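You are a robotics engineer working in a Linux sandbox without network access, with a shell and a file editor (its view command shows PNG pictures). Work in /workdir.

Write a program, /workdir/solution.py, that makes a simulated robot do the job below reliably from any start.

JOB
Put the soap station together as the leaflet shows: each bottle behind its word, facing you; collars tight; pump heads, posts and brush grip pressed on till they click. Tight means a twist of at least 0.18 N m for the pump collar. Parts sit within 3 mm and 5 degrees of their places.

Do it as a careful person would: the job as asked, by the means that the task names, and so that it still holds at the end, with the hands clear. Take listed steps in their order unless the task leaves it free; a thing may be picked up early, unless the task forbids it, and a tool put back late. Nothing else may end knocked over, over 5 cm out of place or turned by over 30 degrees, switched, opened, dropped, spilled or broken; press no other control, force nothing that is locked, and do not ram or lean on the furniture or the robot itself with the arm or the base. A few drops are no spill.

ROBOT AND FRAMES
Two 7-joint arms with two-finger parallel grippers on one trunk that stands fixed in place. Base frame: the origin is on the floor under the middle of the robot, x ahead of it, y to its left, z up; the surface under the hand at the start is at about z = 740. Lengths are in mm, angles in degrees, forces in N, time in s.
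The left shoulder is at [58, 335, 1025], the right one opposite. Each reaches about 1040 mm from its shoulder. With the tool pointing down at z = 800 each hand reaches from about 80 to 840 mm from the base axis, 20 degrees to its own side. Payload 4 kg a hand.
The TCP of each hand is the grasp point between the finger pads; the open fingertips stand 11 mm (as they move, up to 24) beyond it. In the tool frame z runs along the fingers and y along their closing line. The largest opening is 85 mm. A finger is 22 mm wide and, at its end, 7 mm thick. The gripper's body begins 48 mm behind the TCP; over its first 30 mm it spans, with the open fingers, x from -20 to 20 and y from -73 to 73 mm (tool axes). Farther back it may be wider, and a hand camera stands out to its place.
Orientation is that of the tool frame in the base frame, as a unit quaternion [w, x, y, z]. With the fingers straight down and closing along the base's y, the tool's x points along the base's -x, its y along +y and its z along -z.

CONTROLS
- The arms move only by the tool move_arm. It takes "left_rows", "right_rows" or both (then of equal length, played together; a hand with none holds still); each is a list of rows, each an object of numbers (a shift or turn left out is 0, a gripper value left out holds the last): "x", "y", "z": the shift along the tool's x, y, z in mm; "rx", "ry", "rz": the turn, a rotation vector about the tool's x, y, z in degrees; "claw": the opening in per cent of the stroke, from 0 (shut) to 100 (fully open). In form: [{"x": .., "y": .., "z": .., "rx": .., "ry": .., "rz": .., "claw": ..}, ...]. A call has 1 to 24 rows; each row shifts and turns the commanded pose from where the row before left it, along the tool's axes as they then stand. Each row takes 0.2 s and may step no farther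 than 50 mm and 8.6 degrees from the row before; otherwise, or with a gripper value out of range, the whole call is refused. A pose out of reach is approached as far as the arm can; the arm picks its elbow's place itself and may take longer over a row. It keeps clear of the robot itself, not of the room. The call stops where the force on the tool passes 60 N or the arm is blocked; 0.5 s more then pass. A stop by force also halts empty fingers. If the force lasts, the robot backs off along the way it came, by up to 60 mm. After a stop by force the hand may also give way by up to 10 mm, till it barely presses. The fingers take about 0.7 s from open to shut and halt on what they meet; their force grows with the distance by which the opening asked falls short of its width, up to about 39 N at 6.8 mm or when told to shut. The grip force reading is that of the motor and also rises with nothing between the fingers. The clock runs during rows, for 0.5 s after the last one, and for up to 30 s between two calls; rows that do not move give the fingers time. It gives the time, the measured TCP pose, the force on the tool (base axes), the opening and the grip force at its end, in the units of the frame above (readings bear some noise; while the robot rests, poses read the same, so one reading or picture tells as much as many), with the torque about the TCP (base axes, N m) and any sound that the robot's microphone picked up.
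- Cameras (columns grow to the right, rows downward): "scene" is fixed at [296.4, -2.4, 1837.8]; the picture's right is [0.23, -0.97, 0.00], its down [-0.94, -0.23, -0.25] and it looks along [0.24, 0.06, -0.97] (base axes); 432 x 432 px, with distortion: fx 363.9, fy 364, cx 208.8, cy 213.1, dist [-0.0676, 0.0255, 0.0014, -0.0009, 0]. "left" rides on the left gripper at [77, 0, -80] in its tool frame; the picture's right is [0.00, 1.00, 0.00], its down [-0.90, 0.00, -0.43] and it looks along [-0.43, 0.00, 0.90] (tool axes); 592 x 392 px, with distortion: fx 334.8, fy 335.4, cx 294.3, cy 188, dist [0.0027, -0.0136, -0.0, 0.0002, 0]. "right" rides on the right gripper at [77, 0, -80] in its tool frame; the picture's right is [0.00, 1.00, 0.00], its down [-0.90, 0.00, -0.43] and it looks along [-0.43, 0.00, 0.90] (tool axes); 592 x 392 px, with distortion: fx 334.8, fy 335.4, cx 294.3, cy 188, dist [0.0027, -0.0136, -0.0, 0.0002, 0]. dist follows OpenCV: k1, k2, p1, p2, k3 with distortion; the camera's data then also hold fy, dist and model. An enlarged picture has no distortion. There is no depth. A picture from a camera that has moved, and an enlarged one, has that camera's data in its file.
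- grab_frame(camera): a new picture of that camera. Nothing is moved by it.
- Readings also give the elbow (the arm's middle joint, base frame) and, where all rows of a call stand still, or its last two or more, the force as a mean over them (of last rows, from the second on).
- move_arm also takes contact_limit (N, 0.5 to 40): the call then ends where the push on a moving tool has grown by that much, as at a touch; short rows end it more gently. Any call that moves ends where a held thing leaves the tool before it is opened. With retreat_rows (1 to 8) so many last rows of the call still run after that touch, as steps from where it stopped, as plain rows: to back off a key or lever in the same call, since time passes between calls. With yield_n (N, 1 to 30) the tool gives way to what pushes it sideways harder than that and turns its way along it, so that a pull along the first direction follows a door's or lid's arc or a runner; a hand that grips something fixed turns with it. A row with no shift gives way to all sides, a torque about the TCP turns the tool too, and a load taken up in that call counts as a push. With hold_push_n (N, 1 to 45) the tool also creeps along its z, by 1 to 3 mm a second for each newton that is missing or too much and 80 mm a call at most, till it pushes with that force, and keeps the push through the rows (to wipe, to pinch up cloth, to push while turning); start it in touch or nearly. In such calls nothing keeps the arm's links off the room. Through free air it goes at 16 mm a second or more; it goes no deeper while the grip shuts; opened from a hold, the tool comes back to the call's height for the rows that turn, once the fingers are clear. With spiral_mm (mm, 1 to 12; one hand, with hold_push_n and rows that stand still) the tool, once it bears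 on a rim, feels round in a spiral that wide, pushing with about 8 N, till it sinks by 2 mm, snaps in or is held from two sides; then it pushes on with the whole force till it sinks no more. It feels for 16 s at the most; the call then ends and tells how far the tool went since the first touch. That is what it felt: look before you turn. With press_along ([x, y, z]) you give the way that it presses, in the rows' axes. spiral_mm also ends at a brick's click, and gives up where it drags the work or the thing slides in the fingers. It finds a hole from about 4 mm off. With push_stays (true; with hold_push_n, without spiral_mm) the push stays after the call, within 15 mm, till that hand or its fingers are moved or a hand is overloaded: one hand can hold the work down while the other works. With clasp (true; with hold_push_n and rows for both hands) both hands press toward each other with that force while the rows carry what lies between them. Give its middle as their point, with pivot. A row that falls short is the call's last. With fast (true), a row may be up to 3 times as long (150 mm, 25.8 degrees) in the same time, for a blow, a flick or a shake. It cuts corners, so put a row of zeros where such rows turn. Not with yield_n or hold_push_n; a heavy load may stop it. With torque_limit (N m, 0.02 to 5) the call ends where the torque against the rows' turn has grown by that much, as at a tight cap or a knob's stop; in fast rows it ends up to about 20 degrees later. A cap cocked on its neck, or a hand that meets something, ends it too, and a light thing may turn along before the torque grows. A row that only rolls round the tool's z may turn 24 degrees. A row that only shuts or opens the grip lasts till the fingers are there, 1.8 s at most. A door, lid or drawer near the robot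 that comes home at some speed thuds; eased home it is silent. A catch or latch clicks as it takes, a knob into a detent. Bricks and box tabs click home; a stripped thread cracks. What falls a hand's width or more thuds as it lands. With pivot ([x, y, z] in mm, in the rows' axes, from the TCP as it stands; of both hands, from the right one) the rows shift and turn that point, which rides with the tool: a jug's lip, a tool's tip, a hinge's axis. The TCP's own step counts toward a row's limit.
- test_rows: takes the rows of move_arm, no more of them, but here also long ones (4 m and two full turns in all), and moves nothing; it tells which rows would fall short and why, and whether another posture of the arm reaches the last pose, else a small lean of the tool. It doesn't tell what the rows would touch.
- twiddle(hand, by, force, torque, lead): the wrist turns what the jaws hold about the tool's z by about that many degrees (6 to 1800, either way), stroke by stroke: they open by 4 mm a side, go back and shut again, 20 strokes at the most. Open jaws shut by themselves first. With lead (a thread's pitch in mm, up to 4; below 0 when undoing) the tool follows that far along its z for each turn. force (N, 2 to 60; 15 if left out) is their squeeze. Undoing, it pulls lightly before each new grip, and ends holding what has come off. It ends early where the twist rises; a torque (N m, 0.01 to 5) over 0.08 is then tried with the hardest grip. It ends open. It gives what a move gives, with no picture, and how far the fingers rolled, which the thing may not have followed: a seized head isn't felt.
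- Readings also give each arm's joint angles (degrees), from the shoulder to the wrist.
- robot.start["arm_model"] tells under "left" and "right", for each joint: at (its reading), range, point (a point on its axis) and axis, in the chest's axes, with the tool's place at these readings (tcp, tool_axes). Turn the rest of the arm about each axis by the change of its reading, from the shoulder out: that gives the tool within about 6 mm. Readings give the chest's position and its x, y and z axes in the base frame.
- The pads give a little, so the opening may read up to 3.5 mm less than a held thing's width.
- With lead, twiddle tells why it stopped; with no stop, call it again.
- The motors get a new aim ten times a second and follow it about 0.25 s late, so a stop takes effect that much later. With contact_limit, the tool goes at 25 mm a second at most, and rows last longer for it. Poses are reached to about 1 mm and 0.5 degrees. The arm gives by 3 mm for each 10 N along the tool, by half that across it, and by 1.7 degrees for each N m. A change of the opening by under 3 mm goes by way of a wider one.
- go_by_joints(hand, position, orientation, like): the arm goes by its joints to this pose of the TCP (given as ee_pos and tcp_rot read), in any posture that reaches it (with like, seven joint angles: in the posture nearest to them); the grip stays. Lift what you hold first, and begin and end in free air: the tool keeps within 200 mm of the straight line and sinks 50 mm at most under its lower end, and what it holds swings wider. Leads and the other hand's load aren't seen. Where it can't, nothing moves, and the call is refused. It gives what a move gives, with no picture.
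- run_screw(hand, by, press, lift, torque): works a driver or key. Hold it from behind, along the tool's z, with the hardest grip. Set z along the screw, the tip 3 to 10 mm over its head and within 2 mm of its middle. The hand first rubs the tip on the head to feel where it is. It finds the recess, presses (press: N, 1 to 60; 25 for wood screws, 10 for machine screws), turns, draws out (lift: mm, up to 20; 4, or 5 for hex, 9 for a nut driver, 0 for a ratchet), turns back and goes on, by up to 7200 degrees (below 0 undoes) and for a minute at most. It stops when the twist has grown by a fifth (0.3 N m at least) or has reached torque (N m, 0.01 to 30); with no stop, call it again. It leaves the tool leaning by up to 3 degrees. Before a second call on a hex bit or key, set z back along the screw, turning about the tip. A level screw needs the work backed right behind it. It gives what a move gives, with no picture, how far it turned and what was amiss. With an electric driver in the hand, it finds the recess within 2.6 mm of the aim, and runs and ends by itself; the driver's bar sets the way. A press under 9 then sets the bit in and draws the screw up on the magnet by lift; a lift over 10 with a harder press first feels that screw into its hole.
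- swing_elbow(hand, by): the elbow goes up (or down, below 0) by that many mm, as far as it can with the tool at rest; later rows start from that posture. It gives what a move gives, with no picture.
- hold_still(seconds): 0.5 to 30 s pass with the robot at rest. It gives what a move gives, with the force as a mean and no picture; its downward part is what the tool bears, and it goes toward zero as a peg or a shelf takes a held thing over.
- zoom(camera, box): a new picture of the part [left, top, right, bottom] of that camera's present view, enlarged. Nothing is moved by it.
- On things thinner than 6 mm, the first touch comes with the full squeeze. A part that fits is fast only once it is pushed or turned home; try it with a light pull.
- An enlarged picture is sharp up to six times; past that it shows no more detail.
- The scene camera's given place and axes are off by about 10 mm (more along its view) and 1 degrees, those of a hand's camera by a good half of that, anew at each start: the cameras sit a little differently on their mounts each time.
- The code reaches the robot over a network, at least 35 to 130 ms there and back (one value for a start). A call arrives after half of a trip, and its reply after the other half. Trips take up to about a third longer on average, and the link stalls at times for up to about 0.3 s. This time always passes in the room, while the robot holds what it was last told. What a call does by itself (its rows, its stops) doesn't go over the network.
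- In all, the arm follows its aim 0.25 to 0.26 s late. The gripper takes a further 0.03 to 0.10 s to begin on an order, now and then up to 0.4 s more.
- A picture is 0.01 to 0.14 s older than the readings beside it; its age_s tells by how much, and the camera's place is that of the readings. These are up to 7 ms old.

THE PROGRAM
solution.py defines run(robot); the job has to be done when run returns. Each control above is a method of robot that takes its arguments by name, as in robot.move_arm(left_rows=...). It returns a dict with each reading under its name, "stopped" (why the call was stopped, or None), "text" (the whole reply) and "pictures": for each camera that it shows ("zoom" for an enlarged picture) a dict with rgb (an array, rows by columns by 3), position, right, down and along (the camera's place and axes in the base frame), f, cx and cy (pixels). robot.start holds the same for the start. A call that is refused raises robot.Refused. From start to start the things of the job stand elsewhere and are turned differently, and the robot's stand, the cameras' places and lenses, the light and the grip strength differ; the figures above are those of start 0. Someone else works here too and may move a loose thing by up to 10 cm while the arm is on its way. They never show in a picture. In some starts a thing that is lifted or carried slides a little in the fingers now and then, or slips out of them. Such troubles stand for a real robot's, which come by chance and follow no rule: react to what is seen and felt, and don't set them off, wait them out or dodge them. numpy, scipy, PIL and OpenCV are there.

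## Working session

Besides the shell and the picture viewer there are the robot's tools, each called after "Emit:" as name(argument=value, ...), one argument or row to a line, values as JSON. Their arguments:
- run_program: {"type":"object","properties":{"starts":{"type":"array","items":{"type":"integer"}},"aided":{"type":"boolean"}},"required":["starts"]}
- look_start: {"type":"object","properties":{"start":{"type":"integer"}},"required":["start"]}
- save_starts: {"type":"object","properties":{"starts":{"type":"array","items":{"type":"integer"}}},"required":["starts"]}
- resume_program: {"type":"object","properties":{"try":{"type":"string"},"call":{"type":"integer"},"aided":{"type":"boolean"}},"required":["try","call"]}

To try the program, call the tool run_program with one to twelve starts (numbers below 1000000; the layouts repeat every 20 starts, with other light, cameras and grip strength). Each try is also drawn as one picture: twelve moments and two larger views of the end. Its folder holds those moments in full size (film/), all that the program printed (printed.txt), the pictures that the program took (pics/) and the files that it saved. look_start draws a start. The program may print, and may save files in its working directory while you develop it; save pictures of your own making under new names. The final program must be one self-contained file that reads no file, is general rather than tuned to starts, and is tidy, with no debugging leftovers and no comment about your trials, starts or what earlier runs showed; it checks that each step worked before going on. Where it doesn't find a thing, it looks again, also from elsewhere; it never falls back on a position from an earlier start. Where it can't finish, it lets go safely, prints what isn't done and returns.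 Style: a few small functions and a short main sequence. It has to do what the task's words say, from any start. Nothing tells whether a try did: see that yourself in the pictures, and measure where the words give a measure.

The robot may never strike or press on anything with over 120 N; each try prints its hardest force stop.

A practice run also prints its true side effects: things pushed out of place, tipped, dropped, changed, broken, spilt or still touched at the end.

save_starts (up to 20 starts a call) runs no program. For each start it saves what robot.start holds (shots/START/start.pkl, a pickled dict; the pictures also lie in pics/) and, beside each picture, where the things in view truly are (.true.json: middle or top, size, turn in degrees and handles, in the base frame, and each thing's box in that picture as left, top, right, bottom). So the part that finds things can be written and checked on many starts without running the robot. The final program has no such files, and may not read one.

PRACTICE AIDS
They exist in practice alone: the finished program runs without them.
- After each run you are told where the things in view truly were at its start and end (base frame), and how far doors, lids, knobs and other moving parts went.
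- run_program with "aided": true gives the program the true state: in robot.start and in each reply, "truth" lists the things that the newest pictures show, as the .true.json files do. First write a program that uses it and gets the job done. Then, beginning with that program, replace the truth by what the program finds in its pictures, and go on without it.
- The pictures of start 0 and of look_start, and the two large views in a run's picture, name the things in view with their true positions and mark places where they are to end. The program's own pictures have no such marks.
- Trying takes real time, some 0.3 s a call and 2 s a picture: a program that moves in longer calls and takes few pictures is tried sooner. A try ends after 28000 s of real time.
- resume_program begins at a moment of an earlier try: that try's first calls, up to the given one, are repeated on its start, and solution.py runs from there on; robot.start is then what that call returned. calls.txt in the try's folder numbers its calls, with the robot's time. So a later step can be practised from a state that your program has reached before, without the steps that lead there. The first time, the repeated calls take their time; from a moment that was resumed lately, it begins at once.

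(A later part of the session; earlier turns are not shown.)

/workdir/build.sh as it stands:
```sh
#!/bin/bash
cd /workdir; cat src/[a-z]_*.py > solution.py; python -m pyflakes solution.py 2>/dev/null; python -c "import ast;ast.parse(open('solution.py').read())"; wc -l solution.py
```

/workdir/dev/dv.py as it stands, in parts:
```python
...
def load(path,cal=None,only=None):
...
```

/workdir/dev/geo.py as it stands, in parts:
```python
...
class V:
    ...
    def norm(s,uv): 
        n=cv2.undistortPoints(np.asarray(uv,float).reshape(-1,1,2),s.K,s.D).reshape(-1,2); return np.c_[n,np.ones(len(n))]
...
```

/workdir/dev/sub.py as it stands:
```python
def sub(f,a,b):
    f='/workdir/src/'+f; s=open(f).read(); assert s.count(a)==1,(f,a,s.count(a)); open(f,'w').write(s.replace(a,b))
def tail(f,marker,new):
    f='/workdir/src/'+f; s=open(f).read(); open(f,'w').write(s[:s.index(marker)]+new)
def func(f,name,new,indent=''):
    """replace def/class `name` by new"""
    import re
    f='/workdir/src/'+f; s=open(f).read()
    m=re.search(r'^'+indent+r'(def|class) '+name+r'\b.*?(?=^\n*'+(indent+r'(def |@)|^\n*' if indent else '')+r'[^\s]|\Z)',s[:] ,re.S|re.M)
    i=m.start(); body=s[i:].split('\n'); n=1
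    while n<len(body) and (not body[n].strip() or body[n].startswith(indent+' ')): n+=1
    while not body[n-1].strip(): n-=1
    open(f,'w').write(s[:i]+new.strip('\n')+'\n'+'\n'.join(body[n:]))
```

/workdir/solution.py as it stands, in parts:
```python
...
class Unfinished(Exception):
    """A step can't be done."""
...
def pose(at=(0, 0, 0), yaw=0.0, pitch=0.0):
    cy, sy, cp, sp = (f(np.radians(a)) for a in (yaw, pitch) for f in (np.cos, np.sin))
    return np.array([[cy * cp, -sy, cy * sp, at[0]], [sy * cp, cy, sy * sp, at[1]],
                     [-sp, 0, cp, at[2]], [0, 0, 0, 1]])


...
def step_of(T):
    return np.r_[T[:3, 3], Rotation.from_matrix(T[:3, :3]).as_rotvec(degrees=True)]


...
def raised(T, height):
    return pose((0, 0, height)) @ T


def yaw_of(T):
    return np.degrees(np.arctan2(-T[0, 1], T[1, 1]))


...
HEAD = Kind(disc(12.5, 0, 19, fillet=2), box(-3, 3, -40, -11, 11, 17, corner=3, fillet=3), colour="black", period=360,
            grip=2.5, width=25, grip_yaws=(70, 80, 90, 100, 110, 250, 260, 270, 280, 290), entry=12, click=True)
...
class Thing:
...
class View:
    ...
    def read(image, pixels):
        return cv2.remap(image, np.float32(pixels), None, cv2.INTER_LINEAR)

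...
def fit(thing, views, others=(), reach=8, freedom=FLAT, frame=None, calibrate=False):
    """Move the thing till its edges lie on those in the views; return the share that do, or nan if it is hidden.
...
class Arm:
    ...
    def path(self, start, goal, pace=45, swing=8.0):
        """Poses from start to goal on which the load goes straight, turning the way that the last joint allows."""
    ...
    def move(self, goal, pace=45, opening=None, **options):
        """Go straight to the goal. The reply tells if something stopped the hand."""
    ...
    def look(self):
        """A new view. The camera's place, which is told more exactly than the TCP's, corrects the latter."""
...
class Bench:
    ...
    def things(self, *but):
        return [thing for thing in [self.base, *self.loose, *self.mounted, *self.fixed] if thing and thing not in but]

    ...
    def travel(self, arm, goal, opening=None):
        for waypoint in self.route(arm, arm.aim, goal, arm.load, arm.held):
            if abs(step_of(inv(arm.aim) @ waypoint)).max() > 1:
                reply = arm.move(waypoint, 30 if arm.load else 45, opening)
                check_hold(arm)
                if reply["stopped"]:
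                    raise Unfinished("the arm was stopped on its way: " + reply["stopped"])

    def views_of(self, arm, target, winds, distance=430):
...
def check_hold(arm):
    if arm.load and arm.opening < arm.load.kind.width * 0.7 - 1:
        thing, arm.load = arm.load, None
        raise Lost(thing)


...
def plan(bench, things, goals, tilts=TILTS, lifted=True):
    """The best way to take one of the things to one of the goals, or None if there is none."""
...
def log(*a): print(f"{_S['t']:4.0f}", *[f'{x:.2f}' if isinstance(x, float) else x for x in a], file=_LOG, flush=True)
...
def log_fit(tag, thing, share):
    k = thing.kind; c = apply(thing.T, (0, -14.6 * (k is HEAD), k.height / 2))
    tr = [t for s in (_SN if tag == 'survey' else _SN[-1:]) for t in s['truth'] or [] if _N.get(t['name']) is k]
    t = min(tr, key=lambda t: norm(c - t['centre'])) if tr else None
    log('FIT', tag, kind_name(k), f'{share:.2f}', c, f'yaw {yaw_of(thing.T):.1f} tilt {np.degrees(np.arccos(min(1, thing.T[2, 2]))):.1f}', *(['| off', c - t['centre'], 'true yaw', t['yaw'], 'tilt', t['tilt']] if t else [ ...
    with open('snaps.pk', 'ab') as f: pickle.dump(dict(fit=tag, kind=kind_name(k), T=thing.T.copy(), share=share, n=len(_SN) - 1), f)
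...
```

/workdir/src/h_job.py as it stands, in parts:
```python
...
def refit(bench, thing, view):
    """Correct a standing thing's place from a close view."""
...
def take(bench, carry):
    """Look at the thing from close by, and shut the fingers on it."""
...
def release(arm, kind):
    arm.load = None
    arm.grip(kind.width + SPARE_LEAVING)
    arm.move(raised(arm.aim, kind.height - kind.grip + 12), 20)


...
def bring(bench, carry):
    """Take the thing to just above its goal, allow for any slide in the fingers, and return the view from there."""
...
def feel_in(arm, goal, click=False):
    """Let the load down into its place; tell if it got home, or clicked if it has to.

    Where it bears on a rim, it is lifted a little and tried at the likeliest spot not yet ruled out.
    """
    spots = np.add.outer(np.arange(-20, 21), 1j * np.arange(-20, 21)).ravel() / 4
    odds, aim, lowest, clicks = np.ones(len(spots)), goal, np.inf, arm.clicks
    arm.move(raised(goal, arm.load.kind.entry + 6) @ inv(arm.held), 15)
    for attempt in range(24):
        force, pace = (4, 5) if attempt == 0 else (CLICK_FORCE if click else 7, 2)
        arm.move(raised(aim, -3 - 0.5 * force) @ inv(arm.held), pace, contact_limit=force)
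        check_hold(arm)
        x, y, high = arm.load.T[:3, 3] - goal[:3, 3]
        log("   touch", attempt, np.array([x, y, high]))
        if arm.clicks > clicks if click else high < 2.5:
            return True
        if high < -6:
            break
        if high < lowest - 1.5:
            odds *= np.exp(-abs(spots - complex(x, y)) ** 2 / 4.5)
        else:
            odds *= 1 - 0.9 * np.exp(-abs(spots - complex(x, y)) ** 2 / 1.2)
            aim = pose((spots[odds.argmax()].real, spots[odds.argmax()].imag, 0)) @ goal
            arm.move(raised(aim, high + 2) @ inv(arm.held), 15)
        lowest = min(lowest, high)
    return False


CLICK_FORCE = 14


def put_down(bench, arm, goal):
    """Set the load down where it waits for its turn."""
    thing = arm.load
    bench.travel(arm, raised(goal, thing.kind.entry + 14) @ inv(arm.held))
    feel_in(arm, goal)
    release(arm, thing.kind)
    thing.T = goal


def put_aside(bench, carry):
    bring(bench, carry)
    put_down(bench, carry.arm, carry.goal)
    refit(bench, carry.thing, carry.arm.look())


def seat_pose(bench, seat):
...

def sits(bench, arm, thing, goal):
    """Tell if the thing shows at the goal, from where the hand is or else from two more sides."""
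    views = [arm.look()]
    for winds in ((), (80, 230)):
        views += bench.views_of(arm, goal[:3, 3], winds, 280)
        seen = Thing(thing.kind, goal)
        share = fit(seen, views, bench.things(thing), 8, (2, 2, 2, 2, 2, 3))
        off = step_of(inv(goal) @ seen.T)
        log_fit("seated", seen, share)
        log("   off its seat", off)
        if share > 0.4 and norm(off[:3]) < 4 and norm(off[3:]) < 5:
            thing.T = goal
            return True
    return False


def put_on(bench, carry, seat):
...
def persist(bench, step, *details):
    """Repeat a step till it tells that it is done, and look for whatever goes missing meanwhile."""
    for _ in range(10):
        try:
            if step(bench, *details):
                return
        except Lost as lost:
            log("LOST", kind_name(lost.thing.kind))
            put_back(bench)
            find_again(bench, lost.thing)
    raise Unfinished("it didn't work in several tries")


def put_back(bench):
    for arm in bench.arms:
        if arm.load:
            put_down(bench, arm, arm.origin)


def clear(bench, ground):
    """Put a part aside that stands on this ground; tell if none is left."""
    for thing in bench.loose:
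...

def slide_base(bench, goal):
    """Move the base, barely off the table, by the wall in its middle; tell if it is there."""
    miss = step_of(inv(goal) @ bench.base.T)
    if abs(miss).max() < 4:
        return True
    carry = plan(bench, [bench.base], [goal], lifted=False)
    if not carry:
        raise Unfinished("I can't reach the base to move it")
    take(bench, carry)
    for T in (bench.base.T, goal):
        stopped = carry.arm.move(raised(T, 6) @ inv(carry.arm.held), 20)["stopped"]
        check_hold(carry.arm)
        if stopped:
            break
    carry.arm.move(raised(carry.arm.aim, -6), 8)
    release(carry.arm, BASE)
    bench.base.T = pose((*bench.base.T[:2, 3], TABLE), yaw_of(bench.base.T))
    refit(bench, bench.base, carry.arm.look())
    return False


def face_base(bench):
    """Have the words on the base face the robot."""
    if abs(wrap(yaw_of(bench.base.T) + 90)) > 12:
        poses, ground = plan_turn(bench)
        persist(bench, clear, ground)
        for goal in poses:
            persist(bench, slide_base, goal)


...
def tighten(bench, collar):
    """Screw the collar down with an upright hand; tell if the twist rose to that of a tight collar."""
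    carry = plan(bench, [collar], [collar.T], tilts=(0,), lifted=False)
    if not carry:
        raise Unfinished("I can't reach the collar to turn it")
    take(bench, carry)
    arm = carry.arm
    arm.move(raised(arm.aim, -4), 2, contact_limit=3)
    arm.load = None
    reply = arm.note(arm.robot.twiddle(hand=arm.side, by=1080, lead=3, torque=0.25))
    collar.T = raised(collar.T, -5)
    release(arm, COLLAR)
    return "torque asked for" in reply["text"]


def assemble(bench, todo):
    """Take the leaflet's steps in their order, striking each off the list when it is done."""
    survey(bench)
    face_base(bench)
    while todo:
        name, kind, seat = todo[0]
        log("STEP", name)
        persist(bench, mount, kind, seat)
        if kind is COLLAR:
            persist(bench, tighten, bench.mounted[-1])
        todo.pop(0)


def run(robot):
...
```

```bash
cd /workdir
python - <<'E'
import sys; sys.path.insert(0,'dev')
from sub import *
f='h_job.py'
sub(f,'force, pace = (4, 5) if attempt == 0 else (CLICK_FORCE if click else 7, 2)','force, pace = (4, 5) if attempt == 0 else (min(13 + attempt, 22) if click else 7, 2)')
sub(f,'''CLICK_FORCE = 14


''','')
func(f,'put_down','''
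def set_down(arm, goal):
    thing = arm.load
    feel_in(arm, goal)
    release(arm, thing.kind)
    thing.T = goal
''')
func(f,'put_aside','''
def put_aside(bench, carry):
    bring(bench, carry)
    set_down(carry.arm, carry.goal)
    refit(bench, carry.thing, carry.arm.look())
''')
func(f,'put_back','''
def put_back(bench):
    """Return whatever a hand holds to where it was taken."""
    for arm in bench.arms:
        if arm.load:
            bench.travel(arm, raised(arm.origin, arm.load.kind.entry + 14) @ inv(arm.held))
            set_down(arm, arm.origin)
''')
func(f,'sits','''
def sits(bench, arm, thing, goal):
    """Tell if the thing shows at the goal, from where the hand is or else from two more sides, and note its yaw."""
    views = [arm.look()]
    for winds in ((), (80, 230)):
        views += bench.views_of(arm, goal[:3, 3], winds, 280)
        guesses = [Thing(thing.kind, goal @ pose(yaw=yaw)) for yaw in ((0, -7, 7, -14, 14) if thing.kind is HEAD else (0,))]
        shares = np.nan_to_num([fit(seen, views, bench.things(thing), 8, (2, 2, 2, 2, 2, 3)) for seen in guesses])
        off = step_of(inv(goal) @ guesses[shares.argmax()].T)
        log_fit("seated", guesses[shares.argmax()], shares.max())
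        log("   off its seat", off, shares * 100)
        if shares.max() > 0.4 and norm(off[:3]) < 4 and norm(off[3:5]) < 5:
            thing.T = goal @ pose(yaw=off[5])
            return True
    return False
''')
func(f,'slide_base','''
def shift_to(bench, thing, goal, lift, within):
    """Move and turn a thing where it stands, lifting it barely or not at all; tell if it is at the goal."""
    if abs(step_of(inv(goal) @ thing.T)).max() < within:
        return True
    carry = plan(bench, [thing], [goal], lifted=False)
    if not carry:
        raise Unfinished("I can't reach a part to turn it")
    take(bench, carry)
    arm = carry.arm
    for T in (thing.T, goal):
        stopped = arm.move(raised(T, lift) @ inv(arm.held), 20)["stopped"]
        check_hold(arm)
        if stopped:
            break
    arm.move(raised(arm.aim, -lift), 8)
    release(arm, thing.kind)
    thing.T = pose((*thing.T[:2, 3], goal[2, 3]), yaw_of(thing.T))
    refit(bench, thing, arm.look())
    return False
''')
sub(f,'persist(bench, slide_base, goal)','persist(bench, shift_to, bench.base, goal, 6, 4)')
sub(f,'''            persist(bench, tighten, bench.mounted[-1])
''','''            persist(bench, tighten, bench.mounted[-1])
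        if kind is HEAD:
            persist(bench, point_spout, bench.mounted[-1])
''')
sub(f,'''def assemble(bench''','''def point_spout(bench, head):
    return shift_to(bench, head, pose(head.T[:3, 3], yaw_of(bench.base.T)), 0, 2.5)


def assemble(bench''')
sub(f,'torque=0.25','torque=0.3')
sub(f,"for attempt in range(24):","for attempt in range(20):")
E
./build.sh; cat > dev/lint.py <<'E'
# tiny undefined-name / unused-name check
import ast,builtins,sys,collections
t=ast.parse(open(sys.argv[1] if len(sys.argv)>1 else '/workdir/solution.py').read())
top=set(dir(builtins))
for n in t.body:
    if isinstance(n,(ast.FunctionDef,ast.ClassDef)): top.add(n.name)
    elif isinstance(n,(ast.Import,ast.ImportFrom)): top|={(a.asname or a.name).split('.')[0] for a in n.names}
    else: top|={x.id for x in ast.walk(n) if isinstance(x,ast.Name) and isinstance(x.ctx,ast.Store)}
used=collections.Counter([x.id for x in ast.walk(t) if isinstance(x,ast.Name) and isinstance(x.ctx,ast.Load)]+[x.attr for x in ast.walk(t) if isinstance(x,ast.Attribute) and isinstance(x.ctx,ast.Load)])
def check(f):
    st={x.id for x in ast.walk(f) if isinstance(x,ast.Name) and isinstance(x.ctx,ast.Store)}
    loc=st|{x.arg for x in ast.walk(f) if isinstance(x,ast.arg)}|{x.name for x in ast.walk(f) if isinstance(x,(ast.FunctionDef,ast.ExceptHandler))}
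    ld={x.id for x in ast.walk(f) if isinstance(x,ast.Name) and isinstance(x.ctx,ast.Load)}
    if ld-loc-top: print('undefined',f.name,ld-loc-top)
    un=(st|{x.arg for x in ast.walk(f) if isinstance(x,ast.arg)})-ld-{'_','self'}
    if un: print('unused',f.name,un)
    if not used[f.name] and not f.name.startswith('__') and f.name!='run': print('never called',f.name)
for n in t.body:
    if isinstance(n,ast.FunctionDef): check(n)
    if isinstance(n,ast.ClassDef):
        for m in n.body:
            if isinstance(m,ast.FunctionDef): check(m)
E
python dev/lint.py
```

```text
1265 solution.py
unused edges {'corner'}
```

Emit:
run_program(
  starts=[62,64,65,66,67,69,70,71,72,73,76,79],
  aided=true,
)

```text
start 62: the program ran to its end; ended at 748 s after 377 calls; force stops 0; side effects: none; picture: runs/016_start62/film.png
truly, at the start (base frame, mm): soap station base middle [523.0, -19.0, 764.0], turned -90.0 degrees; white soap bottle middle [512.0, 372.0, 795.0], turned -108.0 degrees; pump insert middle [616.0, 309.0, 810.0], turned 125.0 degrees; teal soap bottle middle [336.0, 176.0, 795.0], turned -35.0 degrees; pump insert middle [651.0, 260.0, 810.0], turned 125.0 degrees; sponge divider middle [502.0, -244.0, 783.0], turned -106.0 degrees; sponge grate middle [474.0, -460.0, 754.0], turned 106.0 degrees; brush head middle [372.0, -262.0, 762.0], turned 97.0 degrees; cloth rail middle [371.0, -20.0, 746.0], turned -60.0 degrees; pump collar middle [278.0, -26.0, 749.0], turned -6.0 degrees; pump head middle [417.0, 170.0, 749.0], turned -6.0 degrees; rail post middle [486.0, -302.0, 811.0], turned 74.0 degrees; pump collar middle [288.0, -170.0, 749.0], turned 148.0 degrees; pump head middle [334.0, 101.0, 749.0], turned -68.0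 degrees; rail post middle [471.0, -353.0, 811.0], turned 74.0 degrees; brush grip middle [330.0, -386.0, 756.0], turned -69.0 degrees
truly, at the end (base frame, mm): soap station base middle [523.0, -19.0, 764.0], turned -90.0 degrees; white soap bottle middle [511.0, -71.0, 807.0], turned -90.0 degrees; teal soap bottle middle [510.0, -137.0, 807.0], turned -90.0 degrees; sponge divider middle [510.0, 40.0, 783.0], turned -90.0 degrees; sponge grate middle [509.0, -3.0, 766.0], turned 90.0 degrees; brush head middle [510.0, 86.0, 774.0], turned 130.0 degrees; cloth rail middle [575.0, 48.0, 885.0], turned -90.0 degrees; pump collar middle [510.0, -137.0, 858.0], turned -48.0 degrees; pump head middle [496.0, -71.0, 894.0], turned -90.0 degrees; rail post middle [575.0, -21.0, 833.0], turned 102.0 degrees; pump collar middle [511.0, -71.0, 858.0], turned 159.0 degrees; pump head middle [496.0, -137.0, 894.0], turned -90.0 degrees; rail post middle [575.0, 119.0, 833.0], turned 88.0 degrees; brush grip middle [510.0, 86.0, 802.0], turned 18.0 degrees; post holder middle [486.0, -297.0, 753.0], turned -106.0 degrees; pizza box lid flap middle [455.0, -753.0, 741.0], turned to 0.0 degrees (shut 90.0, open 0.0)
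truly, parts that move: pizza box lid flap turns from 90 (shut) to 0 (open) degrees: 0 at the start, 0 to 0 on the way, 0 at the end

start 64: the program ran to its end; ended at 309 s after 176 calls; force stops 0; side effects: none; picture: runs/016_start64/film.png
truly, at the start (base frame, mm): soap station base middle [532.0, -63.0, 764.0], turned 91.0 degrees; white soap bottle middle [446.0, 358.0, 795.0], turned -51.0 degrees; pump insert middle [521.0, 208.0, 810.0], turned 88.0 degrees; teal soap bottle middle [418.0, 156.0, 795.0], turned -10.0 degrees; pump insert middle [518.0, 148.0, 810.0], turned 88.0 degrees; sponge divider middle [599.0, -302.0, 783.0], turned -83.0 degrees; sponge grate middle [544.0, -569.0, 754.0], turned 120.0 degrees; brush head middle [364.0, -226.0, 762.0], turned 153.0 degrees; cloth rail middle [308.0, -383.0, 746.0], turned -85.0 degrees; pump collar middle [314.0, 10.0, 749.0], turned 49.0 degrees; pump head middle [362.0, -72.0, 749.0], turned -95.0 degrees; rail post middle [607.0, -361.0, 811.0], turned 97.0 degrees; pump collar middle [310.0, 352.0, 749.0], turned 42.0 degrees; pump head middle [389.0, 37.0, 749.0], turned 61.0 degrees; rail post middle [613.0, -414.0, 811.0], turned 97.0 degrees; brush grip middle [378.0, -350.0, 756.0], turned 74.0 degrees
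truly, at the end (base frame, mm): soap station base middle [534.0, -103.0, 764.0], turned -90.0 degrees; white soap bottle middle [446.0, 358.0, 795.0], turned -51.0 degrees; pump insert middle [521.0, 208.0, 810.0], turned 88.0 degrees; teal soap bottle middle [418.0, 156.0, 795.0], turned -10.0 degrees; pump insert middle [518.0, 148.0, 810.0], turned 88.0 degrees; sponge divider middle [521.0, -44.0, 783.0], turned -90.0 degrees; sponge grate middle [522.0, -89.0, 766.0], turned 90.0 degrees; brush head middle [520.0, 2.0, 774.0], turned 168.0 degrees; cloth rail middle [305.0, -384.0, 746.0], turned -84.0 degrees; pump collar middle [314.0, 10.0, 749.0], turned 49.0 degrees; pump head middle [305.0, 101.0, 749.0], turned -95.0 degrees; rail post middle [607.0, -361.0, 811.0], turned 97.0 degrees; pump collar middle [310.0, 352.0, 749.0], turned 42.0 degrees; pump head middle [389.0, 37.0, 749.0], turned 61.0 degrees; rail post middle [613.0, -414.0, 811.0], turned 97.0 degrees; brush grip middle [343.0, -348.0, 756.0], turned 140.0 degrees
Not done: brush grip, HANDS bottle, DISHES bottle, DISHES insert, HANDS insert, DISHES collar, HANDS collar, DISHES pump head, HANDS pump head, left post, right post, cloth rail (I lost sight of a part).

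start 65: the program ran to its end; ended at 690 s after 353 calls; force stops 0; side effects: none; picture: runs/016_start65/film.png
truly, at the start (base frame, mm): soap station base middle [598.0, -48.0, 764.0], turned -93.0 degrees; white soap bottle middle [386.0, 325.0, 795.0], turned -65.0 degrees; pump insert middle [596.0, 238.0, 810.0], turned 109.0 degrees; teal soap bottle middle [437.0, 224.0, 795.0], turned 82.0 degrees; pump insert middle [615.0, 181.0, 810.0], turned 109.0 degrees; sponge divider middle [604.0, -249.0, 783.0], turned -89.0 degrees; sponge grate middle [379.0, -463.0, 754.0], turned -42.0 degrees; brush head middle [500.0, -455.0, 762.0], turned 99.0 degrees; cloth rail middle [422.0, -272.0, 746.0], turned 167.0 degrees; pump collar middle [646.0, 348.0, 749.0], turned -152.0 degrees; pump head middle [357.0, 64.0, 749.0], turned 174.0 degrees; rail post middle [604.0, -309.0, 811.0], turned 91.0 degrees; pump collar middle [482.0, 90.0, 749.0], turned -73.0 degrees; pump head middle [344.0, 199.0, 749.0], turned 90.0 degrees; rail post middle [605.0, -362.0, 811.0], turned 91.0 degrees; brush grip middle [468.0, -131.0, 756.0], turned 172.0 degrees
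truly, at the end (base frame, mm): soap station base middle [598.0, -48.0, 764.0], turned -93.0 degrees; white soap bottle middle [581.0, -98.0, 807.0], turned -93.0 degrees; pump insert middle [578.0, -166.0, 836.0], turned 73.0 degrees; teal soap bottle middle [578.0, -165.0, 807.0], turned -93.0 degrees; pump insert middle [582.0, -99.0, 836.0], turned 97.0 degrees; sponge divider middle [589.0, 13.0, 783.0], turned -93.0 degrees; sponge grate middle [585.0, -31.0, 766.0], turned -94.0 degrees; brush head middle [591.0, 59.0, 774.0], turned 145.0 degrees; cloth rail middle [653.0, 18.0, 885.0], turned -93.0 degrees; pump collar middle [581.0, -98.0, 858.0], turned 155.0 degrees; pump head middle [567.0, -98.0, 894.0], turned -94.0 degrees; rail post middle [650.0, -53.0, 833.0], turned 118.0 degrees; pump collar middle [578.0, -165.0, 858.0], turned -118.0 degrees; pump head middle [564.0, -165.0, 894.0], turned -94.0 degrees; rail post middle [658.0, 87.0, 833.0], turned 97.0 degrees; brush grip middle [591.0, 59.0, 802.0], turned -156.0 degrees

start 66: the program ran to its end; ended at 700 s after 360 calls; force stops 0; side effects: none; picture: runs/016_start66/film.png
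truly, at the start (base frame, mm): soap station base middle [618.0, 54.0, 764.0], turned -88.0 degrees; white soap bottle middle [443.0, 435.0, 795.0], turned -173.0 degrees; pump insert middle [664.0, 331.0, 810.0], turned 105.0 degrees; teal soap bottle middle [550.0, 279.0, 795.0], turned -48.0 degrees; pump insert middle [680.0, 273.0, 810.0], turned 105.0 degrees; sponge divider middle [678.0, -209.0, 783.0], turned -78.0 degrees; sponge grate middle [485.0, -381.0, 754.0], turned 135.0 degrees; brush head middle [509.0, -217.0, 762.0], turned -124.0 degrees; cloth rail middle [446.0, 14.0, 746.0], turned 46.0 degrees; pump collar middle [466.0, 172.0, 749.0], turned -99.0 degrees; pump head middle [487.0, 351.0, 749.0], turned -97.0 degrees; rail post middle [691.0, -268.0, 811.0], turned 102.0 degrees; pump collar middle [408.0, 148.0, 749.0], turned 131.0 degrees; pump head middle [737.0, -25.0, 749.0], turned -178.0 degrees; rail post middle [701.0, -320.0, 811.0], turned 102.0 degrees; brush grip middle [740.0, 98.0, 756.0], turned -80.0 degrees
truly, at the end (base frame, mm): soap station base middle [619.0, 54.0, 764.0], turned -88.0 degrees; white soap bottle middle [608.0, 1.0, 807.0], turned -87.0 degrees; teal soap bottle middle [610.0, -64.0, 807.0], turned -87.0 degrees; sponge divider middle [604.0, 113.0, 783.0], turned -88.0 degrees; sponge grate middle [605.0, 68.0, 766.0], turned 92.0 degrees; brush head middle [602.0, 159.0, 774.0], turned -151.0 degrees; cloth rail middle [668.0, 124.0, 885.0], turned 92.0 degrees; pump collar middle [608.0, 1.0, 858.0], turned -137.0 degrees; pump head middle [595.0, -64.0, 894.0], turned -88.0 degrees; rail post middle [666.0, 194.0, 833.0], turned 152.0 degrees; pump collar middle [610.0, -64.0, 858.0],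 turned 90.0 degrees; pump head middle [594.0, 1.0, 894.0], turned -88.0 degrees; rail post middle [671.0, 54.0, 833.0], turned 131.0 degrees; brush grip middle [602.0, 159.0, 802.0], turned -102.0 degrees

start 67: the program ran to its end; ended at 694 s after 355 calls; force stops 0; side effects: none; picture: runs/016_start67/film.png
truly, at the start (base frame, mm): soap station base middle [613.0, 0.0, 764.0], turned -92.0 degrees; white soap bottle middle [474.0, 321.0, 795.0], turned 24.0 degrees; pump insert middle [607.0, 276.0, 810.0], turned 85.0 degrees; teal soap bottle middle [459.0, 181.0, 795.0], turned 37.0 degrees; pump insert middle [602.0, 217.0, 810.0], turned 85.0 degrees; sponge divider middle [630.0, -293.0, 783.0], turned -97.0 degrees; sponge grate middle [484.0, -427.0, 754.0], turned 165.0 degrees; brush head middle [418.0, -276.0, 762.0], turned -80.0 degrees; cloth rail middle [394.0, -136.0, 746.0], turned 123.0 degrees; pump collar middle [433.0, 85.0, 749.0], turned -167.0 degrees; pump head middle [394.0, 289.0, 749.0], turned 118.0 degrees; rail post middle [623.0, -352.0, 811.0], turned 83.0 degrees; pump collar middle [491.0, -241.0, 749.0], turned 13.0 degrees; pump head middle [341.0, 123.0, 749.0], turned -12.0 degrees; rail post middle [616.0, -405.0, 811.0], turned 83.0 degrees; brush grip middle [352.0, -400.0, 756.0], turned 67.0 degrees
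truly, at the end (base frame, mm): soap station base middle [613.0, 0.0, 764.0], turned -92.0 degrees; white soap bottle middle [599.0, -52.0, 807.0], turned -92.0 degrees; pump insert middle [599.0, -52.0, 836.0], turned 57.0 degrees; teal soap bottle middle [596.0, -116.0, 807.0], turned -91.0 degrees; sponge divider middle [602.0, 61.0, 783.0], turned -92.0 degrees; sponge grate middle [600.0, 18.0, 766.0], turned 88.0 degrees; brush head middle [604.0, 106.0, 774.0], turned -70.0 degrees; cloth rail middle [667.0, 66.0, 885.0], turned 89.0 degrees; pump collar middle [596.0, -116.0, 858.0], turned 140.0 degrees; pump head middle [584.0, -51.0, 894.0], turned -91.0 degrees; rail post middle [665.0, -3.0, 833.0], turned 110.0 degrees; pump collar middle [599.0, -52.0, 858.0], turned 13.0 degrees; pump head middle [582.0, -116.0, 894.0], turned -92.0 degrees; rail post middle [669.0, 137.0, 833.0], turned 117.0 degrees; brush grip middle [604.0, 106.0, 802.0], turned 35.0 degrees; pizza box lid flap middle [505.0, -753.0, 741.0], turned to 0.0 degrees (shut 90.0, open 0.0)
truly, parts that move: pizza box lid flap turns from 90 (shut) to 0 (open) degrees: 0 at the start, 0 to 0 on the way, 0 at the end

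start 69: the program ran to its end; ended at 24 s after 6 calls; force stops 0; side effects: none; picture: runs/016_start69/film.png
truly, at the start (base frame, mm): soap station base middle [475.0, -22.0, 764.0], turned 177.0 degrees; white soap bottle middle [323.0, 365.0, 795.0], turned -178.0 degrees; pump insert middle [610.0, 188.0, 810.0], turned 89.0 degrees; teal soap bottle middle [498.0, 114.0, 795.0], turned 41.0 degrees; pump insert middle [609.0, 128.0, 810.0], turned 89.0 degrees; sponge divider middle [521.0, -319.0, 783.0], turned -100.0 degrees; sponge grate middle [366.0, -437.0, 754.0], turned 121.0 degrees; brush head middle [504.0, -152.0, 762.0], turned 120.0 degrees; cloth rail middle [297.0, -286.0, 746.0], turned -74.0 degrees; pump collar middle [418.0, 261.0, 749.0], turned -74.0 degrees; pump head middle [297.0, 156.0, 749.0], turned -133.0 degrees; rail post middle [510.0, -378.0, 811.0], turned 80.0 degrees; pump collar middle [286.0, -54.0, 749.0], turned 4.0 degrees; pump head middle [388.0, -155.0, 749.0], turned -163.0 degrees; rail post middle [500.0, -430.0, 811.0], turned 80.0 degrees; brush grip middle [393.0, -263.0, 756.0], turned 154.0 degrees
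truly, at the end (base frame, mm): soap station base middle [475.0, -22.0, 764.0], turned 177.0 degrees; white soap bottle middle [323.0, 365.0, 795.0], turned -178.0 degrees; pump insert middle [610.0, 188.0, 810.0], turned 89.0 degrees; teal soap bottle middle [498.0, 114.0, 795.0], turned 41.0 degrees; pump insert middle [609.0, 128.0, 810.0], turned 89.0 degrees; sponge divider middle [521.0, -319.0, 783.0], turned -100.0 degrees; sponge grate middle [366.0, -437.0, 754.0], turned 121.0 degrees; brush head middle [504.0, -152.0, 762.0], turned 120.0 degrees; cloth rail middle [297.0, -286.0, 746.0], turned -74.0 degrees; pump collar middle [418.0, 261.0, 749.0], turned -74.0 degrees; pump head middle [297.0, 156.0, 749.0], turned -133.0 degrees; rail post middle [510.0, -378.0, 811.0], turned 80.0 degrees; pump collar middle [286.0, -54.0, 749.0], turned 4.0 degrees; pump head middle [388.0, -155.0, 749.0], turned -163.0 degrees; rail post middle [500.0, -430.0, 811.0], turned 80.0 degrees; brush grip middle [393.0, -263.0, 756.0], turned 154.0 degrees
Not done: sponge grate, sponge divider, brush head, brush grip, HANDS bottle, DISHES bottle, DISHES insert, HANDS insert, DISHES collar, HANDS collar, DISHES pump head, HANDS pump head, left post, right post, cloth rail (I don't see the base).

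start 70: the program ran to its end; ended at 745 s after 362 calls; force stops 0; side effects: none; picture: runs/016_start70/film.png
truly, at the start (base frame, mm): soap station base middle [531.0, 14.0, 764.0], turned -86.0 degrees; white soap bottle middle [440.0, 348.0, 795.0], turned 42.0 degrees; pump insert middle [555.0, 330.0, 810.0], turned 90.0 degrees; teal soap bottle middle [377.0, 224.0, 795.0], turned -138.0 degrees; pump insert middle [555.0, 270.0, 810.0], turned 90.0 degrees; sponge divider middle [554.0, -198.0, 783.0], turned -95.0 degrees; sponge grate middle [381.0, -445.0, 754.0], turned 71.0 degrees; brush head middle [644.0, -417.0, 762.0], turned 89.0 degrees; cloth rail middle [392.0, -280.0, 746.0], turned 39.0 degrees; pump collar middle [740.0, 323.0, 749.0], turned 134.0 degrees; pump head middle [399.0, 71.0, 749.0], turned 112.0 degrees; rail post middle [549.0, -258.0, 811.0], turned 85.0 degrees; pump collar middle [413.0, -61.0, 749.0], turned 145.0 degrees; pump head middle [289.0, 85.0, 749.0], turned -58.0 degrees; rail post middle [544.0, -311.0, 811.0], turned 85.0 degrees; brush grip middle [378.0, -151.0, 756.0], turned -3.0 degrees
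truly, at the end (base frame, mm): soap station base middle [531.0, 14.0, 764.0], turned -86.0 degrees; white soap bottle middle [521.0, -39.0, 807.0], turned -87.0 degrees; pump insert middle [527.0, -104.0, 836.0], turned 40.0 degrees; teal soap bottle middle [526.0, -105.0, 807.0], turned -88.0 degrees; pump insert middle [521.0, -40.0, 836.0], turned 62.0 degrees; sponge divider middle [515.0, 72.0, 783.0], turned -86.0 degrees; sponge grate middle [518.0, 29.0, 766.0], turned 93.0 degrees; brush head middle [513.0, 118.0, 774.0], turned 144.0 degrees; cloth rail middle [392.0, -280.0, 746.0], turned 39.0 degrees; pump collar middle [521.0, -39.0, 858.0], turned 86.0 degrees; pump head middle [507.0, -40.0, 894.0], turned -86.0 degrees; rail post middle [662.0, -23.0, 748.0], turned -22.0 degrees; pump collar middle [526.0, -105.0, 858.0], turned 124.0 degrees; pump head middle [512.0, -105.0, 894.0], turned -87.0 degrees; rail post middle [574.0, 155.0, 833.0], turned 102.0 degrees; brush grip middle [513.0, 118.0, 802.0], turned 35.0 degrees
Not done: right post, cloth rail (I lost sight of a part).

start 71: the program ran to its end; ended at 373 s after 217 calls; force stops 0; side effects: none; picture: runs/016_start71/film.png
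truly, at the start (base frame, mm): soap station base middle [503.0, 67.0, 764.0], turned -87.0 degrees; white soap bottle middle [379.0, 400.0, 795.0], turned -104.0 degrees; pump insert middle [559.0, 348.0, 810.0], turned 90.0 degrees; teal soap bottle middle [468.0, 273.0, 795.0], turned -89.0 degrees; pump insert middle [559.0, 288.0, 810.0], turned 90.0 degrees; sponge divider middle [602.0, -185.0, 783.0], turned -88.0 degrees; sponge grate middle [424.0, -263.0, 754.0], turned -55.0 degrees; brush head middle [384.0, -370.0, 762.0], turned -2.0 degrees; cloth rail middle [328.0, 10.0, 746.0], turned -59.0 degrees; pump collar middle [358.0, 521.0, 749.0], turned 90.0 degrees; pump head middle [365.0, 264.0, 749.0], turned 156.0 degrees; rail post middle [604.0, -245.0, 811.0], turned 92.0 degrees; pump collar middle [341.0, 129.0, 749.0], turned 37.0 degrees; pump head middle [265.0, -172.0, 749.0], turned 7.0 degrees; rail post middle [606.0, -298.0, 811.0], turned 92.0 degrees; brush grip middle [311.0, -290.0, 756.0], turned 117.0 degrees
truly, at the end (base frame, mm): soap station base middle [503.0, 67.0, 764.0], turned -87.0 degrees; white soap bottle middle [493.0, 14.0, 807.0], turned -87.0 degrees; pump insert middle [559.0, 348.0, 810.0], turned 90.0 degrees; teal soap bottle middle [501.0, -129.0, 781.0], turned 93.0 degrees; pump insert middle [559.0, 288.0, 810.0], turned 90.0 degrees; sponge divider middle [486.0, 127.0, 783.0], turned -87.0 degrees; sponge grate middle [488.0, 82.0, 766.0], turned -87.0 degrees; brush head middle [485.0, 170.0, 774.0], turned 47.0 degrees; cloth rail middle [328.0, 10.0, 746.0], turned -59.0 degrees; pump collar middle [358.0, 521.0, 749.0], turned 90.0 degrees; pump head middle [365.0, 264.0, 749.0], turned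 156.0 degrees; rail post middle [604.0, -245.0, 811.0], turned 92.0 degrees; pump collar middle [341.0, 129.0, 749.0], turned 37.0 degrees; pump head middle [265.0, -172.0, 749.0], turned 7.0 degrees; rail post middle [606.0, -298.0, 811.0], turned 92.0 degrees; brush grip middle [485.0, 170.0, 802.0], turned 152.0 degrees
Not done: DISHES bottle, DISHES insert, HANDS insert, DISHES collar, HANDS collar, DISHES pump head, HANDS pump head, left post, right post, cloth rail (I lost sight of a part).

start 72: the program ran to its end; ended at 371 s after 216 calls; force stops 0; side effects: none; picture: runs/016_start72/film.png
truly, at the start (base frame, mm): soap station base middle [548.0, -39.0, 764.0], turned -94.0 degrees; white soap bottle middle [363.0, 202.0, 795.0], turned -74.0 degrees; pump insert middle [587.0, 258.0, 810.0], turned 74.0 degrees; teal soap bottle middle [467.0, 221.0, 795.0], turned 74.0 degrees; pump insert middle [571.0, 201.0, 810.0], turned 74.0 degrees; sponge divider middle [507.0, -299.0, 783.0], turned -86.0 degrees; sponge grate middle [470.0, -582.0, 754.0], turned -49.0 degrees; brush head middle [353.0, -427.0, 762.0], turned 154.0 degrees; cloth rail middle [417.0, -60.0, 746.0], turned -80.0 degrees; pump collar middle [485.0, 296.0, 749.0], turned 105.0 degrees; pump head middle [338.0, -329.0, 749.0], turned -40.0 degrees; rail post middle [511.0, -358.0, 811.0], turned 94.0 degrees; pump collar middle [349.0, -124.0, 749.0], turned -159.0 degrees; pump head middle [285.0, -17.0, 749.0], turned 48.0 degrees; rail post middle [515.0, -411.0, 811.0], turned 94.0 degrees; brush grip middle [702.0, -367.0, 756.0], turned 167.0 degrees
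truly, at the end (base frame, mm): soap station base middle [548.0, -39.0, 764.0], turned -94.0 degrees; white soap bottle middle [532.0, -89.0, 807.0], turned -94.0 degrees; pump insert middle [587.0, 258.0, 810.0], turned 74.0 degrees; teal soap bottle middle [575.0, -158.0, 800.0], turned -91.0 degrees; pump insert middle [571.0, 201.0, 810.0], turned 74.0 degrees; sponge divider middle [539.0, 21.0, 783.0], turned -94.0 degrees; sponge grate middle [536.0, -23.0, 766.0], turned -94.0 degrees; brush head middle [543.0, 68.0, 774.0], turned -148.0 degrees; cloth rail middle [417.0, -60.0, 746.0], turned -80.0 degrees; pump collar middle [485.0, 296.0, 749.0], turned 105.0 degrees; pump head middle [338.0, -329.0, 749.0], turned -40.0 degrees; rail post middle [511.0, -358.0, 811.0], turned 94.0 degrees; pump collar middle [349.0, -124.0, 749.0], turned -159.0 degrees; pump head middle [285.0, -17.0, 749.0], turned 48.0 degrees; rail post middle [515.0, -411.0, 811.0], turned 94.0 degrees; brush grip middle [543.0, 68.0, 802.0], turned -146.0 degrees
truly, parts that move: pizza box lid flap turns from 90 (shut) to 0 (open) degrees: 0 at the start, 0 to 0 on the way, 0 at the end
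Not done: DISHES bottle, DISHES insert, HANDS insert, DISHES collar, HANDS collar, DISHES pump head, HANDS pump head, left post, right post, cloth rail (I lost sight of a part).

start 73: the program ran to its end; ended at 772 s after 437 calls; force stops 0; side effects: none; picture: runs/016_start73/film.png
truly, at the start (base frame, mm): soap station base middle [562.0, -42.0, 764.0], turned 93.0 degrees; white soap bottle middle [438.0, 310.0, 795.0], turned 111.0 degrees; pump insert middle [596.0, 254.0, 810.0], turned 76.0 degrees; teal soap bottle middle [381.0, 153.0, 795.0], turned -54.0 degrees; pump insert middle [582.0, 196.0, 810.0], turned 76.0 degrees; sponge divider middle [594.0, -313.0, 783.0], turned -88.0 degrees; sponge grate middle [427.0, -470.0, 754.0], turned -179.0 degrees; brush head middle [321.0, -254.0, 762.0], turned 106.0 degrees; cloth rail middle [328.0, -456.0, 746.0], turned -108.0 degrees; pump collar middle [535.0, 348.0, 749.0], turned -15.0 degrees; pump head middle [426.0, -80.0, 749.0], turned -2.0 degrees; rail post middle [596.0, -372.0, 811.0], turned 92.0 degrees; pump collar middle [290.0, 276.0, 749.0], turned 174.0 degrees; pump head middle [307.0, -158.0, 749.0], turned -74.0 degrees; rail post middle [597.0, -425.0, 811.0], turned 92.0 degrees; brush grip middle [431.0, -166.0, 756.0], turned 162.0 degrees
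truly, at the end (base frame, mm): soap station base middle [522.0, -42.0, 764.0], turned -88.0 degrees; white soap bottle middle [512.0, -94.0, 807.0], turned -88.0 degrees; pump insert middle [512.0, -94.0, 836.0], turned 48.0 degrees; teal soap bottle middle [514.0, -160.0, 807.0], turned -88.0 degrees; pump insert middle [514.0, -160.0, 836.0], turned 48.0 degrees; sponge divider middle [506.0, 17.0, 783.0], turned -88.0 degrees; sponge grate middle [511.0, -27.0, 766.0], turned -88.0 degrees; brush head middle [505.0, 65.0, 774.0], turned 139.0 degrees; cloth rail middle [572.0, 28.0, 885.0], turned -88.0 degrees; pump collar middle [514.0, -160.0, 858.0], turned -76.0 degrees; pump head middle [499.0, -161.0, 894.0], turned -88.0 degrees; rail post middle [569.0, 98.0, 833.0], turned 147.0 degrees; pump collar middle [512.0, -94.0, 858.0], turned 112.0 degrees; pump head middle [497.0, -95.0, 894.0], turned -86.0 degrees; rail post middle [574.0, -41.0, 833.0], turned 140.0 degrees; brush grip middle [505.0, 65.0, 802.0], turned 180.0 degrees

start 76: the program ran to its end; ended at 165 s after 70 calls; force stops 0; side effects: none; picture: runs/016_start76/film.png
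truly, at the start (base frame, mm): soap station base middle [636.0, 0.0, 764.0], turned 91.0 degrees; white soap bottle middle [581.0, 454.0, 795.0], turned -107.0 degrees; pump insert middle [674.0, 316.0, 810.0], turned 90.0 degrees; teal soap bottle middle [521.0, 204.0, 795.0], turned 104.0 degrees; pump insert middle [674.0, 256.0, 810.0], turned 90.0 degrees; sponge divider middle [663.0, -242.0, 783.0], turned -93.0 degrees; sponge grate middle [446.0, -432.0, 754.0], turned 133.0 degrees; brush head middle [529.0, -287.0, 762.0], turned -180.0 degrees; cloth rail middle [419.0, -187.0, 746.0], turned -99.0 degrees; pump collar middle [464.0, 438.0, 749.0], turned -107.0 degrees; pump head middle [491.0, -91.0, 749.0], turned 36.0 degrees; rail post middle [660.0, -302.0, 811.0], turned 87.0 degrees; pump collar middle [440.0, 242.0, 749.0], turned 101.0 degrees; pump head middle [395.0, -27.0, 749.0], turned 11.0 degrees; rail post middle [657.0, -355.0, 811.0], turned 87.0 degrees; brush grip middle [488.0, 6.0, 756.0], turned -120.0 degrees
truly, at the end (base frame, mm): soap station base middle [636.0, 0.0, 764.0], turned 91.0 degrees; white soap bottle middle [581.0, 454.0, 795.0], turned -107.0 degrees; pump insert middle [674.0, 316.0, 810.0], turned 90.0 degrees; teal soap bottle middle [521.0, 204.0, 795.0], turned 104.0 degrees; pump insert middle [674.0, 256.0, 810.0], turned 90.0 degrees; sponge divider middle [663.0, -242.0, 783.0], turned -93.0 degrees; sponge grate middle [446.0, -432.0, 754.0], turned 133.0 degrees; brush head middle [529.0, -287.0, 762.0], turned -180.0 degrees; cloth rail middle [419.0, -187.0, 746.0], turned -99.0 degrees; pump collar middle [464.0, 438.0, 749.0], turned -107.0 degrees; pump head middle [491.0, -91.0, 749.0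], turned 36.0 degrees; rail post middle [660.0, -302.0, 811.0], turned 87.0 degrees; pump collar middle [441.0, 243.0, 749.0], turned 100.0 degrees; pump head middle [395.0, -27.0, 749.0], turned 11.0 degrees; rail post middle [657.0, -355.0, 811.0], turned 87.0 degrees; brush grip middle [408.0, 247.0, 758.0], turned -92.0 degrees
truly, parts that move: pizza box lid flap turns from 90 (shut) to 0 (open) degrees: 0 at the start, 0 to 0 on the way, 0 at the end
Not done: sponge grate, sponge divider, brush head, brush grip, HANDS bottle, DISHES bottle, DISHES insert, HANDS insert, DISHES collar, HANDS collar, DISHES pump head, HANDS pump head, left post, right post, cloth rail (I lost sight of a part).

start 79: the program ran to its end; ended at 43 s after 22 calls; force stops 0; side effects: none; picture: runs/016_start79/film.png
truly, at the start (base frame, mm): soap station base middle [723.0, 35.0, 764.0], turned 90.0 degrees; white soap bottle middle [718.0, 431.0, 795.0], turned -86.0 degrees; pump insert middle [742.0, 308.0, 810.0], turned 89.0 degrees; teal soap bottle middle [513.0, 166.0, 795.0], turned 69.0 degrees; pump insert middle [741.0, 248.0, 810.0], turned 89.0 degrees; sponge divider middle [716.0, -192.0, 783.0], turned -70.0 degrees; sponge grate middle [501.0, -107.0, 754.0], turned -170.0 degrees; brush head middle [573.0, -223.0, 762.0], turned 169.0 degrees; cloth rail middle [410.0, -183.0, 746.0], turned 90.0 degrees; pump collar middle [603.0, 269.0, 749.0], turned 161.0 degrees; pump head middle [596.0, 339.0, 749.0], turned -61.0 degrees; rail post middle [737.0, -248.0, 811.0], turned 110.0 degrees; pump collar middle [595.0, 132.0, 749.0], turned 152.0 degrees; pump head middle [512.0, 27.0, 749.0], turned -41.0 degrees; rail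 post middle [755.0, -298.0, 811.0], turned 110.0 degrees; brush grip middle [512.0, -347.0, 756.0], turned -157.0 degrees
truly, at the end (base frame, mm): soap station base middle [723.0, 35.0, 764.0], turned 90.0 degrees; white soap bottle middle [718.0, 431.0, 795.0], turned -86.0 degrees; pump insert middle [742.0, 308.0, 810.0], turned 89.0 degrees; teal soap bottle middle [513.0, 166.0, 795.0], turned 69.0 degrees; pump insert middle [741.0, 248.0, 810.0], turned 89.0 degrees; sponge divider middle [716.0, -192.0, 783.0], turned -70.0 degrees; sponge grate middle [501.0, -107.0, 754.0], turned -170.0 degrees; brush head middle [573.0, -223.0, 762.0], turned 169.0 degrees; cloth rail middle [410.0, -183.0, 746.0], turned 90.0 degrees; pump collar middle [603.0, 269.0, 749.0], turned 161.0 degrees; pump head middle [596.0, 339.0, 749.0], turned -61.0 degrees; rail post middle [737.0, -248.0, 811.0], turned 110.0 degrees; pump collar middle [595.0, 132.0, 749.0], turned 152.0 degrees; pump head middle [512.0, 27.0, 749.0], turned -41.0 degrees; rail post middle [755.0, -298.0, 811.0], turned 110.0 degrees; brush grip middle [512.0, -347.0, 756.0], turned -157.0 degrees
Not done: sponge grate, sponge divider, brush head, brush grip, HANDS bottle, DISHES bottle, DISHES insert, HANDS insert, DISHES collar, HANDS collar, DISHES pump head, HANDS pump head, left post, right post, cloth rail (I can't make out the base).
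```

```bash
cd /workdir
for s in 62 64 65 66 67 70 71 72 73 76; do echo == $s; K='LOST|SLID|leaves|left the|thud|stopped in|heard: [^s]' W=230 python dev/lg.py 016_start$s | grep -v TOUCH; done; for s in 69 79; do echo == $s; python dev/lg.py 016_start$s; done
```

```text
== 62
== 64
250 r [445.3 -184.8 917.4] F [0.1 0.5 0.6] w 0.00 ['heard: thud', 'the held thing left the tool; the commanded pose is now the measured one']
250 LOST GRIP
283 LOST GRIP
== 65
208 SLID
== 66
== 67
125 SLID
== 70
674 SLID
699 LOST POST
== 71
337 LOST TEAL
== 72
336 LOST TEAL
== 73
357 SLID
680 SLID
== 76
141 l [423.4 135.1 921.4] F [0.3 -0.4 0.4] w 0.10 ['heard: thud', 'the held thing left the tool; the commanded pose is now the measured one']
141 LOST GRIP
== 69
18 base [(0.07), (0.07), (0.06)]
24 cpu 1.00
== 79
4 base [(0.25), (0.19), (0.17)]
35 base [(0.15), (0.14), (0.13)]
35 calibrate left [41.2 55.2 57.7] [-1.3 2. -6.6 -1.4 0. -0.2] [718.5 35.3 740. 0. 0. 90. ]
43 cpu 6.57
```

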